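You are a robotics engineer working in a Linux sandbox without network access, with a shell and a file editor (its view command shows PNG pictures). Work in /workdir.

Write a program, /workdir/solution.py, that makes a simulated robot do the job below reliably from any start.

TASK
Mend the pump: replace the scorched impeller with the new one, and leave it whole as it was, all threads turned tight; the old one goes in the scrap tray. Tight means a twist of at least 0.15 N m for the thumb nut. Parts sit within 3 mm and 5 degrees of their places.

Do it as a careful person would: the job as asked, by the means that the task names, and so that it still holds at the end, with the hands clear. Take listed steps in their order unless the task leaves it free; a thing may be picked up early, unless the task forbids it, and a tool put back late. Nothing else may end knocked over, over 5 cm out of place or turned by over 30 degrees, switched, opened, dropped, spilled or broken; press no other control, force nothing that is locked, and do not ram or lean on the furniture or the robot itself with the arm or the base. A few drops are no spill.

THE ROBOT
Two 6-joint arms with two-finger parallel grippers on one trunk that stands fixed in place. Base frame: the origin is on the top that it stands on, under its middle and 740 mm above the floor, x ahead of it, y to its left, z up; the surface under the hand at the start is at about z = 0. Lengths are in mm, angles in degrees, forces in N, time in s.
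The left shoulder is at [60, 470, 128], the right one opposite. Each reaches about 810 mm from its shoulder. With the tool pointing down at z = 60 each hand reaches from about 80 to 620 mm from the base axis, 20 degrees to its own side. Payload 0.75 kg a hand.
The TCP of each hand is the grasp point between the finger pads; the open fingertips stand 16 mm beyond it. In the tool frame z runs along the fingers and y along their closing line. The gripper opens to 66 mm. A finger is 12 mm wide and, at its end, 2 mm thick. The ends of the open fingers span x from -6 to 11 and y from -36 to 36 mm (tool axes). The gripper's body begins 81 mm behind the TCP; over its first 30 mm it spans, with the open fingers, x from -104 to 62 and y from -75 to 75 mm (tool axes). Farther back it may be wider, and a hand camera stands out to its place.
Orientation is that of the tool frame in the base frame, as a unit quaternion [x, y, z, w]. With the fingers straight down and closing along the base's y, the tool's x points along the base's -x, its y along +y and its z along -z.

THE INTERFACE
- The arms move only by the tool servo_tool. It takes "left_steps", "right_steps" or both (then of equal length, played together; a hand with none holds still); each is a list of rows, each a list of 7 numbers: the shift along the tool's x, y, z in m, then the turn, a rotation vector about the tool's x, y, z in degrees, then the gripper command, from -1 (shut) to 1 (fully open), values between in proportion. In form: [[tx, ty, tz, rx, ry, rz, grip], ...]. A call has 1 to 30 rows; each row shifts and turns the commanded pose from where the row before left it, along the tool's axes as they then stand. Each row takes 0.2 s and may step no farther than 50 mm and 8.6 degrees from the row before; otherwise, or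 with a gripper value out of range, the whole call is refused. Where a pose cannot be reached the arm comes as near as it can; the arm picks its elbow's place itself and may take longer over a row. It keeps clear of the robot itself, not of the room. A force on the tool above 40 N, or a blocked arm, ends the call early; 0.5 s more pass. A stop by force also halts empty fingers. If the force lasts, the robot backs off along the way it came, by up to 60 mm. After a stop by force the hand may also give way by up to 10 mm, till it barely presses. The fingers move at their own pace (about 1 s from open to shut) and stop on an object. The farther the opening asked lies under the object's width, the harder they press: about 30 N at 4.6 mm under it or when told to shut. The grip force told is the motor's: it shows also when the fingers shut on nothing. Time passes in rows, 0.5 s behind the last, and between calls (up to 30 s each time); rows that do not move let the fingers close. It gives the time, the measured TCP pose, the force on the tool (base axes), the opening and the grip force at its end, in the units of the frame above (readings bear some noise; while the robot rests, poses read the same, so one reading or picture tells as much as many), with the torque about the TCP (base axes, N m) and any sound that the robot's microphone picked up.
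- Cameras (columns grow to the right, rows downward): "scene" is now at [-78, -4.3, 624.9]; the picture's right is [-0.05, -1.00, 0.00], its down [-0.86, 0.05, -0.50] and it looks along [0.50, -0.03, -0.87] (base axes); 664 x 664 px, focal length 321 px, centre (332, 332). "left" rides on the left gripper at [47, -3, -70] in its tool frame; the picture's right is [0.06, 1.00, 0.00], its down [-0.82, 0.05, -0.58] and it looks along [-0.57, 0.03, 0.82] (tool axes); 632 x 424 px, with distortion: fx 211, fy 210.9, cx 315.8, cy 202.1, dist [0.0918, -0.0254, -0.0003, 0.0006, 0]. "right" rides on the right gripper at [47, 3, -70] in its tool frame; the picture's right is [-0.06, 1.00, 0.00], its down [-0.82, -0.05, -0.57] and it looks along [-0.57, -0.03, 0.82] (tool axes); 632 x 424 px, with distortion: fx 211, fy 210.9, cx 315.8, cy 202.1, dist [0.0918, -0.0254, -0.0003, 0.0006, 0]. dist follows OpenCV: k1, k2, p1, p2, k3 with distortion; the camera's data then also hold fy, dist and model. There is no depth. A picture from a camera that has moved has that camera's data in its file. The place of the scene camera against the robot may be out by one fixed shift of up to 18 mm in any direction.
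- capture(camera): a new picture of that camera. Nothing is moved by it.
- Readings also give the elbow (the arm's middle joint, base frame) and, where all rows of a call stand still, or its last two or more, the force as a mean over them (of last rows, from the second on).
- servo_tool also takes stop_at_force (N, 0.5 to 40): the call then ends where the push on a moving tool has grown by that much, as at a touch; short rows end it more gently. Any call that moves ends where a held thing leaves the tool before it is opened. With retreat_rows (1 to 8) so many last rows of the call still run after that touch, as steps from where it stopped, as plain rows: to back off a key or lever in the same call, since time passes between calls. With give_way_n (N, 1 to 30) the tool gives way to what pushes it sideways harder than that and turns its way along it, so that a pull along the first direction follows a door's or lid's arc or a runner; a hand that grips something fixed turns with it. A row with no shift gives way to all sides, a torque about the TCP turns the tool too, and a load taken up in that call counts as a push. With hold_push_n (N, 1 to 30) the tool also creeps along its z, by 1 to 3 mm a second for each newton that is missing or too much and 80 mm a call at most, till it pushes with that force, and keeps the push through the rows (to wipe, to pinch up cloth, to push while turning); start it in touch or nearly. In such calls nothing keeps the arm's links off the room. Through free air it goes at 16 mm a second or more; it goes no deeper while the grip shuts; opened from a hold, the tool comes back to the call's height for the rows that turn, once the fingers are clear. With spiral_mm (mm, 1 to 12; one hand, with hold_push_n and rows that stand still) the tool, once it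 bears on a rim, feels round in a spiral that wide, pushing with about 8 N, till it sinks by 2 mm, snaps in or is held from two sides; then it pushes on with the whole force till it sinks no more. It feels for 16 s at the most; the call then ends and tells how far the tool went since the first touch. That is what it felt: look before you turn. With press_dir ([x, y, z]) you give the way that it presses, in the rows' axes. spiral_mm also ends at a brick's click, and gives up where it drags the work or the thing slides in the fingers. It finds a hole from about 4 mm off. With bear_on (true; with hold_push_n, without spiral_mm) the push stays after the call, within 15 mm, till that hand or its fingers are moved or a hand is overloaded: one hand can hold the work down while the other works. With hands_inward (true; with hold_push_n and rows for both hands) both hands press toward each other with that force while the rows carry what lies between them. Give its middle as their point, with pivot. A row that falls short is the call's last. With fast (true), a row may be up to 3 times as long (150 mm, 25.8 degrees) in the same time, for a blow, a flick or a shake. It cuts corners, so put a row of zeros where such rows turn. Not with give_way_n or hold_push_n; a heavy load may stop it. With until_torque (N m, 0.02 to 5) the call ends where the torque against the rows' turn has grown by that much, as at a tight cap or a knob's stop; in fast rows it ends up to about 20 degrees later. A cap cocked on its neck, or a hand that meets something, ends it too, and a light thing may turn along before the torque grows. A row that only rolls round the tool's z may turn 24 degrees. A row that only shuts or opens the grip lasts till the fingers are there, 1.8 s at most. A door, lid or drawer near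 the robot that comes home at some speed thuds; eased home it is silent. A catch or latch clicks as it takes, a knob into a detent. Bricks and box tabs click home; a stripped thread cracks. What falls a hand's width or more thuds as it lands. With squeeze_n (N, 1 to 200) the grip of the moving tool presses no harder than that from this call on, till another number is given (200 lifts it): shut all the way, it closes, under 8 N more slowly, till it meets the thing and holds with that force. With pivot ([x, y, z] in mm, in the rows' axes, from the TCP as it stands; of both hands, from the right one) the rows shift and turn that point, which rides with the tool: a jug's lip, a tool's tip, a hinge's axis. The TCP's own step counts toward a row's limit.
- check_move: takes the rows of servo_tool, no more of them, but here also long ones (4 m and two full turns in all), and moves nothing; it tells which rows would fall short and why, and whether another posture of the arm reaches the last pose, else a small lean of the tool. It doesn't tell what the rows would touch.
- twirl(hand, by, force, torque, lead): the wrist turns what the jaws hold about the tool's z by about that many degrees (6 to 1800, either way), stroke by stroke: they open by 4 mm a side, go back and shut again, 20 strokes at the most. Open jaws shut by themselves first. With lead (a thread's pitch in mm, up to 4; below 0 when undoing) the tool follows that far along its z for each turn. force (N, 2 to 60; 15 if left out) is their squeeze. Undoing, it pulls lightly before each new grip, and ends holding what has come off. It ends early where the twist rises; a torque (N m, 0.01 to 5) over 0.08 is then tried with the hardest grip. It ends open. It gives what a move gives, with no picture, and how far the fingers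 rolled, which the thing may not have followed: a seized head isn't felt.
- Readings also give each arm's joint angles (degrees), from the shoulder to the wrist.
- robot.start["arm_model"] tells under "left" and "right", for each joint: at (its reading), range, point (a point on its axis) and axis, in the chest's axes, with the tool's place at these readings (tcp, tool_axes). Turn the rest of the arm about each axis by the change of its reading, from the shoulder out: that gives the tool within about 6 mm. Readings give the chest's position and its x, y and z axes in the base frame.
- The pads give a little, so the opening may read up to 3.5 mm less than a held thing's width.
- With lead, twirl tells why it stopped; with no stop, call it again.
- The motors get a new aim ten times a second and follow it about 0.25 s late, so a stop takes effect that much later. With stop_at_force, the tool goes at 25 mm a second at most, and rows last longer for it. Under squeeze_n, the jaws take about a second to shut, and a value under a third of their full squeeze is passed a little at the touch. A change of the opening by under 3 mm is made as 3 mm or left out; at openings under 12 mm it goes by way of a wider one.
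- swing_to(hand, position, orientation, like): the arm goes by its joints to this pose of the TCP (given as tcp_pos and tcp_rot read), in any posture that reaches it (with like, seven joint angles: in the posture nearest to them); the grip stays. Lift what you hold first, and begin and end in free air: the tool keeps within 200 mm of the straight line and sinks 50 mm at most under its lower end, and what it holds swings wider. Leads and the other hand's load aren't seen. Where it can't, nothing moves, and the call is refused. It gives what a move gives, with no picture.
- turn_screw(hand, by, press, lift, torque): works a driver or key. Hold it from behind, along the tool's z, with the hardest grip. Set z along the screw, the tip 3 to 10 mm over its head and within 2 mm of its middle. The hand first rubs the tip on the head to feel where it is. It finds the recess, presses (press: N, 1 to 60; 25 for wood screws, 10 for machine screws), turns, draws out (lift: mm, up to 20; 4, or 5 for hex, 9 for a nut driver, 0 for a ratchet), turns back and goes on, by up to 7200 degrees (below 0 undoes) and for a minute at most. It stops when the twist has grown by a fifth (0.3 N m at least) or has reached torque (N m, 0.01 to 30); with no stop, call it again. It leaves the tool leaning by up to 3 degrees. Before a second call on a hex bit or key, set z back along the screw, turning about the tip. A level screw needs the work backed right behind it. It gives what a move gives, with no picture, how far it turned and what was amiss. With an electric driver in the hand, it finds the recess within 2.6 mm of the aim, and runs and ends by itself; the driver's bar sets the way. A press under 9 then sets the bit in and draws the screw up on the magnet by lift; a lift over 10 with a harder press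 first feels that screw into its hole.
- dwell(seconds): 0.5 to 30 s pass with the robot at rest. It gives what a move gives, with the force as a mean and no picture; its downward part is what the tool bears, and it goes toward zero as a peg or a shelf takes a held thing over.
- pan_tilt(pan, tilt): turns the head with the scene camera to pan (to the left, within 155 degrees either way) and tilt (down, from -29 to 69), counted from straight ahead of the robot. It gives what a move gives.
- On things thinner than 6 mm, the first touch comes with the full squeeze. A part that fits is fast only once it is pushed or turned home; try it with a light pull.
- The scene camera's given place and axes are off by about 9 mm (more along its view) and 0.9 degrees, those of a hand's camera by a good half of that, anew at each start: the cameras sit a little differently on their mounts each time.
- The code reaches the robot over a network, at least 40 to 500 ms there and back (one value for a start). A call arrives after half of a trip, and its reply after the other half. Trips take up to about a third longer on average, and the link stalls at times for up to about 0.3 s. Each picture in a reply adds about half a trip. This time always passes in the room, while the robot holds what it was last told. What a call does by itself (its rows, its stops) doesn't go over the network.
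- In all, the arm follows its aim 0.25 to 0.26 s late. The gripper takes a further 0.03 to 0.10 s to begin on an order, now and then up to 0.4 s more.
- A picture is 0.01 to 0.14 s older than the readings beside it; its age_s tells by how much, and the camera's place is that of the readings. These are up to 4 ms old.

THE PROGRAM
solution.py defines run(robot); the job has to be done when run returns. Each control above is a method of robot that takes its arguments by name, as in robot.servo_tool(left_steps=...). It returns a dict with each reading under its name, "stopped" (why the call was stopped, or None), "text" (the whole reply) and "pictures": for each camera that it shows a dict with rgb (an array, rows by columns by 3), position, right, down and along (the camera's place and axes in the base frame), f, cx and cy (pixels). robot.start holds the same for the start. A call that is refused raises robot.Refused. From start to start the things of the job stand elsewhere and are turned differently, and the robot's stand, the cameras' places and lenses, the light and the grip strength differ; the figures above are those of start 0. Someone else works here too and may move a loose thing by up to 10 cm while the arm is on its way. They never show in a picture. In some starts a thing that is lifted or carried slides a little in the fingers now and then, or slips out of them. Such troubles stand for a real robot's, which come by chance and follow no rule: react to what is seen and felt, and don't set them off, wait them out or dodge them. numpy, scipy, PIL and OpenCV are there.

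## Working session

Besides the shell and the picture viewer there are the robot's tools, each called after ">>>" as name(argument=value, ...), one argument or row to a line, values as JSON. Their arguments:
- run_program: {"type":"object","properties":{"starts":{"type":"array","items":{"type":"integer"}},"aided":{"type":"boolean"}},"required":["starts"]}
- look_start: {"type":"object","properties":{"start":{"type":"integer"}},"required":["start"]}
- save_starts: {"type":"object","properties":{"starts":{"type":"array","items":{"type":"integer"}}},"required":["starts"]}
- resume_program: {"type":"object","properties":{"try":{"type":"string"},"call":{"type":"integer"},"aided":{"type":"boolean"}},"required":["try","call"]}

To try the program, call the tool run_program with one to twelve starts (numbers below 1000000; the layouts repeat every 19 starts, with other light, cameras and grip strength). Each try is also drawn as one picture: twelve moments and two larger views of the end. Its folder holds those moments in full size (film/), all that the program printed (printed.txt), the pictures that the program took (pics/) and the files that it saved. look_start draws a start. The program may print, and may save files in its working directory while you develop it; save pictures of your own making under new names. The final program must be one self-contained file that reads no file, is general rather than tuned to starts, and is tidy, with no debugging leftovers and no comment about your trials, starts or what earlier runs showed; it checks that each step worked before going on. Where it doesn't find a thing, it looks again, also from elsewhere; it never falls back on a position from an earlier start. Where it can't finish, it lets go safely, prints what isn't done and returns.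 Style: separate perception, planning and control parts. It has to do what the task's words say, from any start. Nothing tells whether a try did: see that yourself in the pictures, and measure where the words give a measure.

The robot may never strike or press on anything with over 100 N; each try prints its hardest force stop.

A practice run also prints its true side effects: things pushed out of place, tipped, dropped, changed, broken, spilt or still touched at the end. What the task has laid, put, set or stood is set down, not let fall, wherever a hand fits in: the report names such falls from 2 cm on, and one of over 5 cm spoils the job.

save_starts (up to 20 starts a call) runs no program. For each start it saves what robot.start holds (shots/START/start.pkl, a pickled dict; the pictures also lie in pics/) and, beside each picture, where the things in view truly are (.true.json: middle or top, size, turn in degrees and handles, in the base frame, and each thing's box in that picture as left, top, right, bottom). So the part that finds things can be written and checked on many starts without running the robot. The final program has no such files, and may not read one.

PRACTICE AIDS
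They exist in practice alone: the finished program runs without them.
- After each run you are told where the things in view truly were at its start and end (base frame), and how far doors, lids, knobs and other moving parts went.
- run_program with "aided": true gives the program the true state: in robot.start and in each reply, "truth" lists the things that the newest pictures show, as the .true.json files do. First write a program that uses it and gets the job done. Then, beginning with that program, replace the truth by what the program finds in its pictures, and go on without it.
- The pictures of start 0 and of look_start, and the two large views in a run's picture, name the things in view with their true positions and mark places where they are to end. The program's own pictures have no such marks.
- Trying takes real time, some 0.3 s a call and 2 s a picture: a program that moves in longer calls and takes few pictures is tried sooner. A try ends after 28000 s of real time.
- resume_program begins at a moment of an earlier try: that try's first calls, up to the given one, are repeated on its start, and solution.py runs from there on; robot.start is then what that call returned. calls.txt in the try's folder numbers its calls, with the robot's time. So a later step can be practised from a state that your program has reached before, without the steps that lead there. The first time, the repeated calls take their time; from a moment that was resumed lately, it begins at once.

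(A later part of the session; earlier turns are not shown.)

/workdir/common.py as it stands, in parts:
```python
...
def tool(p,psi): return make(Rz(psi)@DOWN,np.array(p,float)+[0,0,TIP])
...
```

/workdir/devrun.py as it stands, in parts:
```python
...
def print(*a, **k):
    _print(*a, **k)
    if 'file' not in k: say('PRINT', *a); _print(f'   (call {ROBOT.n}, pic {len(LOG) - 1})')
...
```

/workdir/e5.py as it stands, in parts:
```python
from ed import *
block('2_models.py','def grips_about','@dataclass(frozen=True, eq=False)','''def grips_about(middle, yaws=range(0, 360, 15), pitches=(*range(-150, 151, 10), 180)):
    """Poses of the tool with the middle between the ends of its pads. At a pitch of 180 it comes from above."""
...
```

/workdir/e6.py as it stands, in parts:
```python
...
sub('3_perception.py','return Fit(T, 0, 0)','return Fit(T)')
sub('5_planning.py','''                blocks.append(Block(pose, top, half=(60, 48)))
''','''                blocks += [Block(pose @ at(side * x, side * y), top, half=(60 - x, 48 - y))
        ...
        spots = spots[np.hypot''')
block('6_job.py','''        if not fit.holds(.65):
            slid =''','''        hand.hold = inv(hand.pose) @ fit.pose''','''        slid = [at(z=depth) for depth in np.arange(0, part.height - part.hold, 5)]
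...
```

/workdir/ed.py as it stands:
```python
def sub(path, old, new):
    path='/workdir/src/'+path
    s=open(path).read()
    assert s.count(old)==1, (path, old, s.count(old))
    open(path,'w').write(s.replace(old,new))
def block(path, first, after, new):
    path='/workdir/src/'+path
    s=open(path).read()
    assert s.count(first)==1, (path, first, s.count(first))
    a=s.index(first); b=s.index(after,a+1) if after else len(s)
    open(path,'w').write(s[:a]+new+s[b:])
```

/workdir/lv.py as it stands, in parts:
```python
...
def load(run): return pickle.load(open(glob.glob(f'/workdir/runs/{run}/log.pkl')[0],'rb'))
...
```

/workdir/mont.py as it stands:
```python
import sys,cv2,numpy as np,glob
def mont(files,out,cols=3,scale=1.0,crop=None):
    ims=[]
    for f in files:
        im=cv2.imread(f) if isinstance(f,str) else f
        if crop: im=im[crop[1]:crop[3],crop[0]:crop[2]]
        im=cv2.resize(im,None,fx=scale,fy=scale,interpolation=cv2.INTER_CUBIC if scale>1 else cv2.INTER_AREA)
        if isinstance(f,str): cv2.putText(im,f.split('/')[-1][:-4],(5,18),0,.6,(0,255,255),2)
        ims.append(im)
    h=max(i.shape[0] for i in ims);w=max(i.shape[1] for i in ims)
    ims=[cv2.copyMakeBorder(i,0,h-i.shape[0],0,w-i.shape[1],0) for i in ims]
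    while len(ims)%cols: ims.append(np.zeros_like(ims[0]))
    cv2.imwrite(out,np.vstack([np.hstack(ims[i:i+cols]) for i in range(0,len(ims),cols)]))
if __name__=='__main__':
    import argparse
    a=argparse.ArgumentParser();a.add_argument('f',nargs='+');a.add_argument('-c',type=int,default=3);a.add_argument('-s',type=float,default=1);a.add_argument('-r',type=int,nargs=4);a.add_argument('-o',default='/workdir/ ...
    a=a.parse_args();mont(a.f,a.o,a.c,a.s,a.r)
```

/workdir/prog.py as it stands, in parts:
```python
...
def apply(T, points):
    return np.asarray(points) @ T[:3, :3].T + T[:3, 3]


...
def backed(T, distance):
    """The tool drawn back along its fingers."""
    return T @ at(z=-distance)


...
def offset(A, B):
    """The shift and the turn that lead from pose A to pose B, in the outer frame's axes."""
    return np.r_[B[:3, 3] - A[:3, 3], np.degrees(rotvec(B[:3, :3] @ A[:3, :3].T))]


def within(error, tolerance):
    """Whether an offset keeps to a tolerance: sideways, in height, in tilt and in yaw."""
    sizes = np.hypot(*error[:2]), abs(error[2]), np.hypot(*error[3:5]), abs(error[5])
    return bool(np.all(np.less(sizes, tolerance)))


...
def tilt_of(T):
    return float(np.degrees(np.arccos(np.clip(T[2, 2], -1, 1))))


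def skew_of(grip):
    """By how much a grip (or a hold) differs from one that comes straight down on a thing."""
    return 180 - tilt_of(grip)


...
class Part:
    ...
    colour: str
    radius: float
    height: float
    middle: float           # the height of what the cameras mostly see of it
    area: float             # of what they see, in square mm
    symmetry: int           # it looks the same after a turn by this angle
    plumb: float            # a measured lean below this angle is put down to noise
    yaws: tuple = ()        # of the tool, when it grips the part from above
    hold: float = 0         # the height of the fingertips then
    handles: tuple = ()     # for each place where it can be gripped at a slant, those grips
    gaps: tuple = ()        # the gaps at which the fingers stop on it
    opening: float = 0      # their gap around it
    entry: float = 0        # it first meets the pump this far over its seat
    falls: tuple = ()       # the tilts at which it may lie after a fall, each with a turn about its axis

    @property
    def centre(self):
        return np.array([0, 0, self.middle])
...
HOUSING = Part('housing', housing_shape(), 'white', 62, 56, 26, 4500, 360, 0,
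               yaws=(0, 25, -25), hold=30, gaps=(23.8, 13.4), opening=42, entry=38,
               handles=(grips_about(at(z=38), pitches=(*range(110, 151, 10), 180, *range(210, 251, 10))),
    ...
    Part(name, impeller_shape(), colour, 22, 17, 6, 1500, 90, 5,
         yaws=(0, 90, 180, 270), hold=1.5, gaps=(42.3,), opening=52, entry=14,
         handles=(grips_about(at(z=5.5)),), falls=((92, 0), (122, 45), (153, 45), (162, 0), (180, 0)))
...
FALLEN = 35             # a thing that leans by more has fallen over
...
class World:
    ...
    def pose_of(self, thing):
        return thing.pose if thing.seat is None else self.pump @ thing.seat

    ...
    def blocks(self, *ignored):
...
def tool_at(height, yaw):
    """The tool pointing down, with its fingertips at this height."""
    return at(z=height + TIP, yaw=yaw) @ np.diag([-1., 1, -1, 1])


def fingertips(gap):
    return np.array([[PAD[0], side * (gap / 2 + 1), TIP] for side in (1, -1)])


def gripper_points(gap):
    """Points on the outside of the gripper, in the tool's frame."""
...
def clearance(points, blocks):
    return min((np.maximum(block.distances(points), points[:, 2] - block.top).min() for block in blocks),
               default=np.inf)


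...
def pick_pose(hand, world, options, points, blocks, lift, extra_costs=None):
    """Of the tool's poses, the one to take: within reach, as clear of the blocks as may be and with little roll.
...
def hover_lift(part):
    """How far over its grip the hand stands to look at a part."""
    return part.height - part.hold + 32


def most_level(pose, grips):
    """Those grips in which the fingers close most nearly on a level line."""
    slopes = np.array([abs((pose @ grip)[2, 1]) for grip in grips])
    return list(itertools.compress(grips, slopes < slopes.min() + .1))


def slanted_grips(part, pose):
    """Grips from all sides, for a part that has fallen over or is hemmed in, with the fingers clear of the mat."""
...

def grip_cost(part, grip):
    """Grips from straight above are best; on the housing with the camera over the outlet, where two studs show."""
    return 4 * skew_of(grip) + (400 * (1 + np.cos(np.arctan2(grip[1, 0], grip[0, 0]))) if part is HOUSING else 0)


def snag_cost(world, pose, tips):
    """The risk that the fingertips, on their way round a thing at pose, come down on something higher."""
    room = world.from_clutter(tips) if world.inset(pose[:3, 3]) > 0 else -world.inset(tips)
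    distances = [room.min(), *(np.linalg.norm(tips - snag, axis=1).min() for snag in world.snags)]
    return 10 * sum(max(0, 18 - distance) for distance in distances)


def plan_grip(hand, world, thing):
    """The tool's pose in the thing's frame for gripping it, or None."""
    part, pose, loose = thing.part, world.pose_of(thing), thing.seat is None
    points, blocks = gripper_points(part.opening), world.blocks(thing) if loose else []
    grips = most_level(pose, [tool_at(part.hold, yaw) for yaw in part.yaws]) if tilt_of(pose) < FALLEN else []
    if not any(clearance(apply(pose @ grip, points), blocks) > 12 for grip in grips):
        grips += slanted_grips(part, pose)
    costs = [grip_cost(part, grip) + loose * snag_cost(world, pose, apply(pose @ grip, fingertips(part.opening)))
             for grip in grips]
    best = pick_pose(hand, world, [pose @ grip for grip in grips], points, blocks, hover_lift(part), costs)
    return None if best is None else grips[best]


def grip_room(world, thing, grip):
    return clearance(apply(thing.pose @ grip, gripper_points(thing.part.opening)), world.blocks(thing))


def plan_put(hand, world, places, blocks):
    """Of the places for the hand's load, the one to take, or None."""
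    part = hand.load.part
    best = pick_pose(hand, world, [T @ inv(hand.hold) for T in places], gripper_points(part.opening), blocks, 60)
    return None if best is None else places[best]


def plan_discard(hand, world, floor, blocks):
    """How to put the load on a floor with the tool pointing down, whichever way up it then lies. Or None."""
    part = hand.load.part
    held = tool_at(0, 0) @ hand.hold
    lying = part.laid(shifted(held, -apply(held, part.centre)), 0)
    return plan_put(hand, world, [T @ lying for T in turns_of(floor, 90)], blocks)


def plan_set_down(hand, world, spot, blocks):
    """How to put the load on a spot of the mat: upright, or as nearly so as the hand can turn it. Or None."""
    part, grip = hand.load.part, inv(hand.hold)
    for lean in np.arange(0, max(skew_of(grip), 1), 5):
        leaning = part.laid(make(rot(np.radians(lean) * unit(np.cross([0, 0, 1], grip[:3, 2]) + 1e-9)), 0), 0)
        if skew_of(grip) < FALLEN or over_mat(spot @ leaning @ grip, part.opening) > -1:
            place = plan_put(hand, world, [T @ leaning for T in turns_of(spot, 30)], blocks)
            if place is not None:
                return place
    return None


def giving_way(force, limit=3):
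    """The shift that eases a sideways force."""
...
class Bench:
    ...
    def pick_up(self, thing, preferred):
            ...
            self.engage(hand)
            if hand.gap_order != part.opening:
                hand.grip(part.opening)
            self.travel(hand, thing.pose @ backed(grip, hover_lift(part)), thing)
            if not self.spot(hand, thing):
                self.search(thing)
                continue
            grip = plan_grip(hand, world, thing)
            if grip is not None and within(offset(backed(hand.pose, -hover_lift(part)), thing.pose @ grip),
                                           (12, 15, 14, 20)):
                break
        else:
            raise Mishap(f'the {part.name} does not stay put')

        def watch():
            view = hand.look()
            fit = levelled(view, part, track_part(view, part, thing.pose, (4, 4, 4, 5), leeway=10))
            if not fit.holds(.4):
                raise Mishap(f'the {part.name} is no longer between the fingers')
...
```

View /workdir/runs/044_start83/film.png

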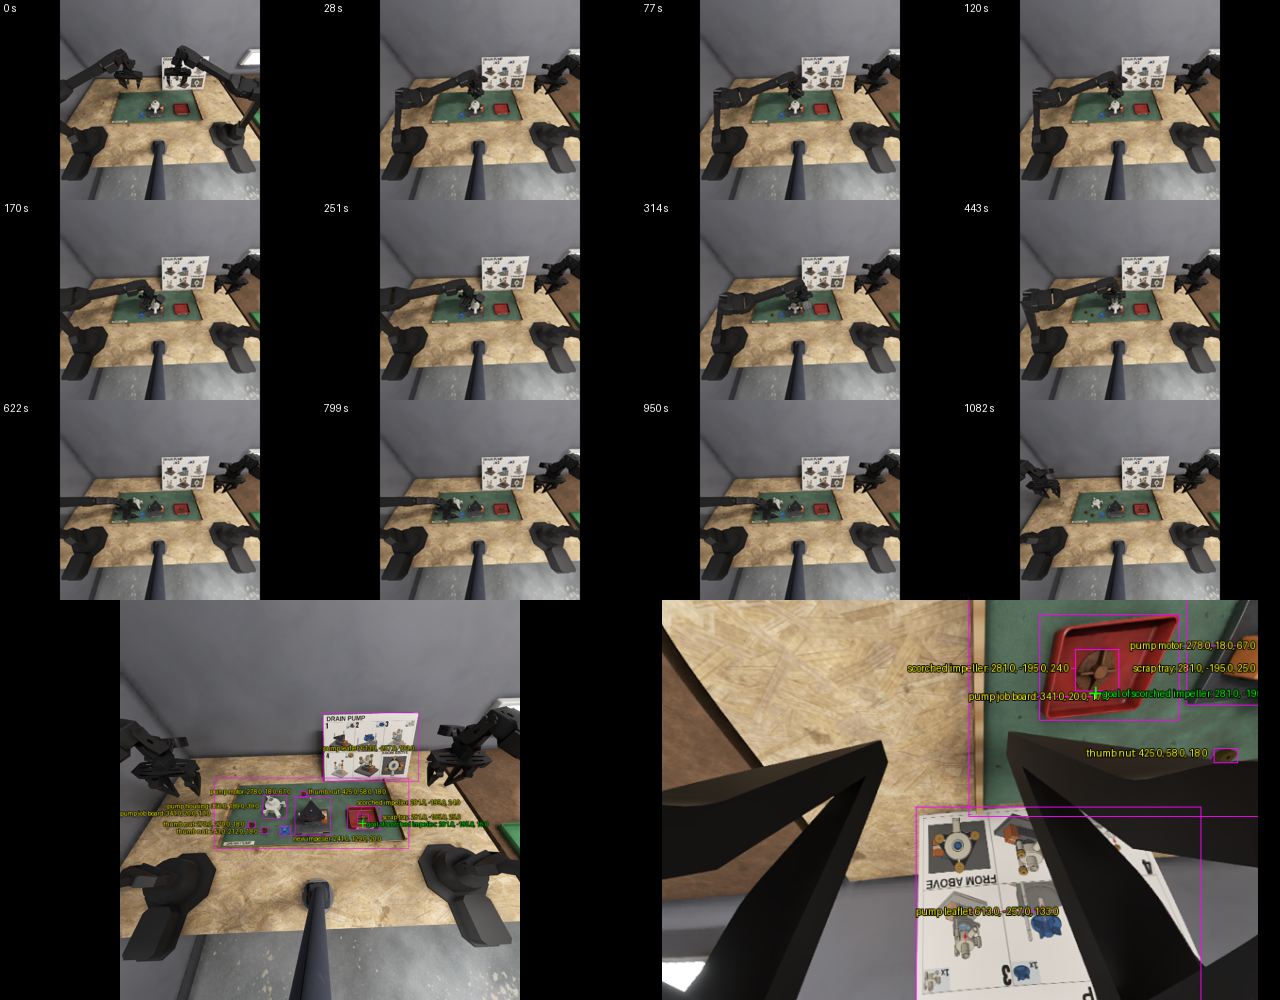

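```bash
cd /workdir; cat > pv.py <<'EOF'
import sys,glob,json,cv2,numpy as np
from mont import mont
run=sys.argv[1];a,b=int(sys.argv[2]),int(sys.argv[3]);ims=[]
for f in sorted(glob.glob(f'runs/{run}/pics/*.png')):
    n=int(f.split('/')[-1].split('_')[0])
    if a<=n<=b:
        j=json.load(open(f[:-3]+'json'));im=cv2.resize(cv2.imread(f),(474,318),interpolation=cv2.INTER_AREA)
        print(f.split('/')[-1],np.round(j['position']),np.round(j['along'],2))
        cv2.putText(im,f.split('/')[-1],(3,14),0,.5,(0,255,255),1);ims.append(im)
mont(ims,'v/a.png',4)
EOF
python pv.py 044_start83 305 345
```

```text
307_right.png [226.  20. 251.] [ 0.58 -0.04 -0.82]
310_right.png [276. -22. 223.] [ 0.    0.57 -0.82]
315_right.png [277. -24. 197.] [-0.    0.57 -0.82]
320_right.png [277. -24. 176.] [-0.01  0.57 -0.82]
331_right.png [277. -23. 218.] [-0.01  0.58 -0.82]
334_right.png [ 280. -242.  150.] [ 0.    0.59 -0.81]
345_right.png [ 280. -241.  150.] [-0.    0.59 -0.81]
```

View /workdir/v/a.png

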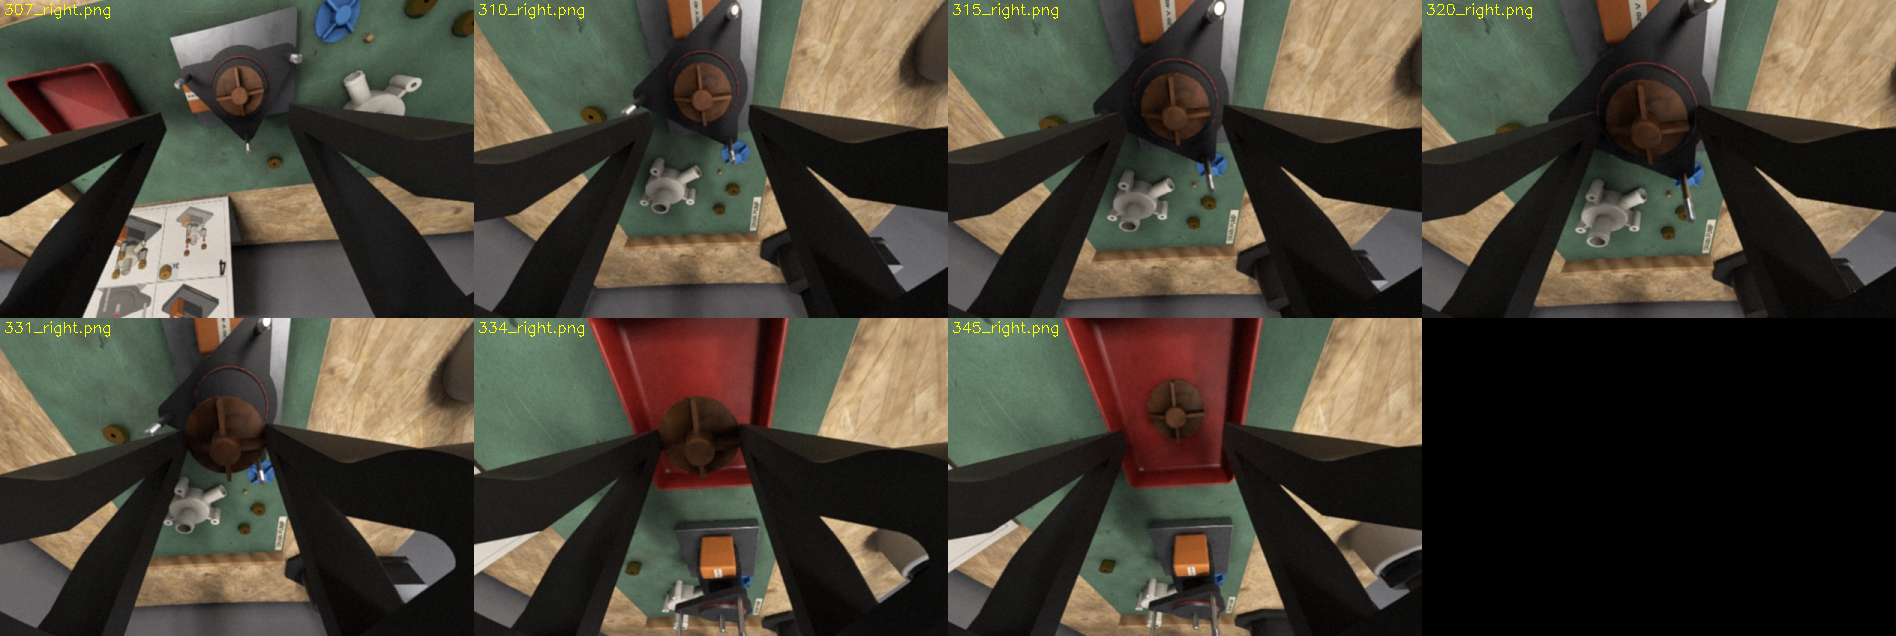

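```bash
cd /workdir; python pv.py 044_start83 346 392
```

```text
350_left.png [217.  90. 146.] [ 0.18  0.51 -0.84]
352_left.png [230.  91. 121.] [ 0.07  0.53 -0.84]
356_left.png [231.  91. 101.] [ 0.06  0.54 -0.84]
365_left.png [221.  96. 149.] [ 0.22  0.49 -0.85]
367_left.png [239. 158. 156.] [-0.06  0.03 -1.  ]
369_left.png [220.  98. 150.] [ 0.3   0.43 -0.85]
372_left.png [239. 156. 155.] [-0.06  0.03 -1.  ]
374_left.png [222.  96. 150.] [ 0.3   0.44 -0.85]
376_left.png [240. 157. 155.] [-0.07  0.03 -1.  ]
378_left.png [221.  96. 148.] [ 0.3   0.44 -0.85]
381_left.png [239. 157. 155.] [-0.06  0.03 -1.  ]
387_left.png [221.  97. 149.] [ 0.3   0.44 -0.85]
389_left.png [240. 157. 154.] [-0.07  0.04 -1.  ]
392_left.png [221.  95. 149.] [ 0.3   0.44 -0.85]
```

View /workdir/v/a.png

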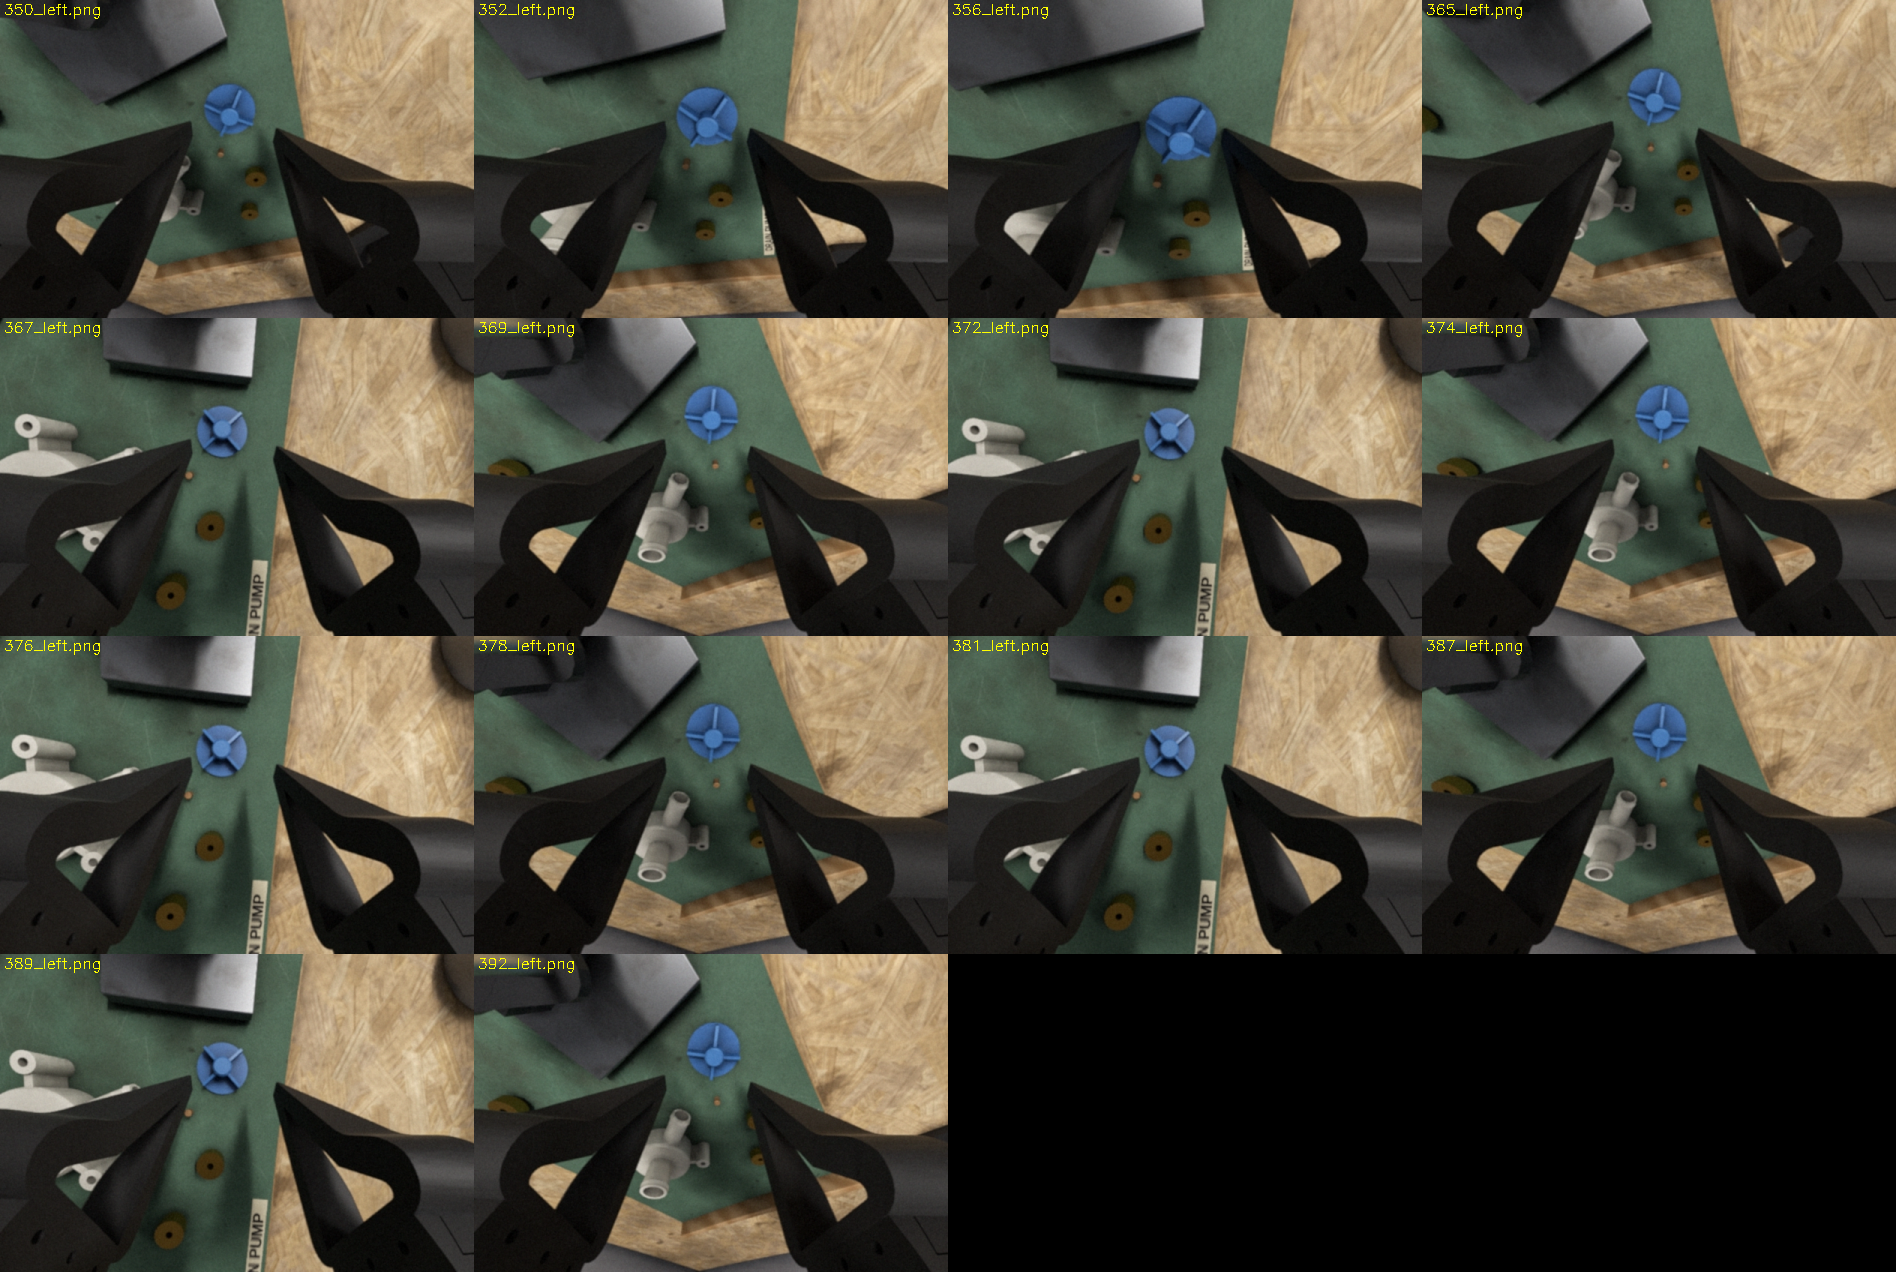

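```bash
cd /workdir; cat > e7.py <<'EOF'
from ed import *
sub('2_models.py','''    hold: float = 0         # the height of the fingertips then
''','''    fuss: float = 0         # how much it matters that the tool has the first of these
    hold: float = 0         # the height of the fingertips in that grip
''')
sub('2_models.py','yaws=(0, 25, -25), hold=30,','yaws=(0, 25, -25), fuss=400, hold=30,')
sub('2_models.py','yaws=(0, 90, 180, 270), hold=1.5,','yaws=(0, 90, 180, 270), fuss=150, hold=1.5,')
block('5_planning.py','def grip_cost','def snag_cost','''def grip_cost(part, grip):
    """Grips from straight above are best: across an impeller's vanes, and with the camera over the housing's outlet."""
    turn = np.arctan2(-grip[0, 1], grip[1, 1]) * 360 / part.symmetry
    return 4 * skew_of(grip) + part.fuss * (1 - np.cos(turn))


''')
block('5_planning.py','def plan_grip','def plan_put','''def grip_room(world, thing, grip):
    return clearance(apply(thing.pose @ grip, gripper_points(thing.part.opening)), world.blocks(thing))


def hovers(hand, part, tool):
    """Whether the hand stands ready to move in to this pose of the tool."""
    return within(offset(backed(hand.pose, -hover_lift(part)), tool), (12, 15, 14, 20))


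def plan_grip(hand, world, thing):
    """The tool's pose in the thing's frame for gripping it, or None. It slants only where it has to."""
    part, pose, loose = thing.part, world.pose_of(thing), thing.seat is None

    def cost(grip):
        if not loose:
            return grip_cost(part, grip)
        risk = snag_cost(world, pose, apply(pose @ grip, fingertips(part.opening)))
        return grip_cost(part, grip) + risk - 200 * hovers(hand, part, pose @ grip)

    def best(grips):
        i = pick_pose(hand, world, [pose @ grip for grip in grips], gripper_points(part.opening),
                      world.blocks(thing) if loose else [], hover_lift(part), [cost(grip) for grip in grips])
        return None if i is None else grips[i]

    straight = most_level(pose, [tool_at(part.hold, yaw) for yaw in part.yaws]) if tilt_of(pose) < FALLEN else []
    grip = best(straight)
    if loose and (grip is None or grip_room(world, thing, grip) < 4):
        return best(straight + slanted_grips(part, pose))
    return grip


''')
sub('6_job.py','''            if grip is not None and within(offset(backed(hand.pose, -hover_lift(part)), thing.pose @ grip),
                                           (12, 15, 14, 20)):
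''','''            if grip is not None and hovers(hand, part, thing.pose @ grip):
''')
EOF
python e7.py; ./mk.sh; awk 'length>120' prog.py; grep -n "def pick_up" -A22 src/6_job.py
```

```text
261:    def pick_up(self, thing, preferred):
262-        """Takes a loose thing from the bench, with the preferred hand if it can. Gives the hand."""
263-        world, part = self.world, thing.part
264-        for _ in range(8):
265-            hand, grip = self.choose_grip(thing, preferred)
266-            self.engage(hand)
267-            if hand.gap_order != part.opening:
268-                hand.grip(part.opening)
269-            self.travel(hand, thing.pose @ backed(grip, hover_lift(part)), thing)
270-            if not self.spot(hand, thing):
271-                self.search(thing)
272-                continue
273-            grip = plan_grip(hand, world, thing)
274-            if grip is not None and hovers(hand, part, thing.pose @ grip):
275-                break
276-        else:
277-            raise Mishap(f'the {part.name} does not stay put')
278-
279-        def watch():
280-            view = hand.look()
281-            fit = levelled(view, part, track_part(view, part, thing.pose, (4, 4, 4, 5), leeway=10))
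282-            if not fit.holds(.4):
283-                raise Mishap(f'the {part.name} is no longer between the fingers')
```

```bash
cd /workdir; sed -i 's/fuss=150/fuss=300/' src/2_models.py; ./mk.sh; python t39.py | head -5; ./mk.sh devrun.py cfg.py; python -c "import solution"; rm -f trace.txt
```

```text
[-0.  0.  1.] [0. 0. 7.]
left skew 90 pad [0. 0. 7.] tool z [-0.38 -0.53 -0.76] close [-0.7   0.7  -0.14] room 3 q [39.4  41.64 75.65 42.44 71.96 59.72] 1.6s
   set down lean 65 tool z [-0.32 -0.27 -0.91] 1.8s
right skew 140 pad [-1.75  0.    8.56] tool z [-0.48  0.47 -0.74] close [ 0.7   0.71 -0.  ] room 1 q [47.18 53.51 52.76 42.47 74.73 79.47] 1.6s
   set down lean 100 tool z [-0.    0.64 -0.77] 1.7s
```

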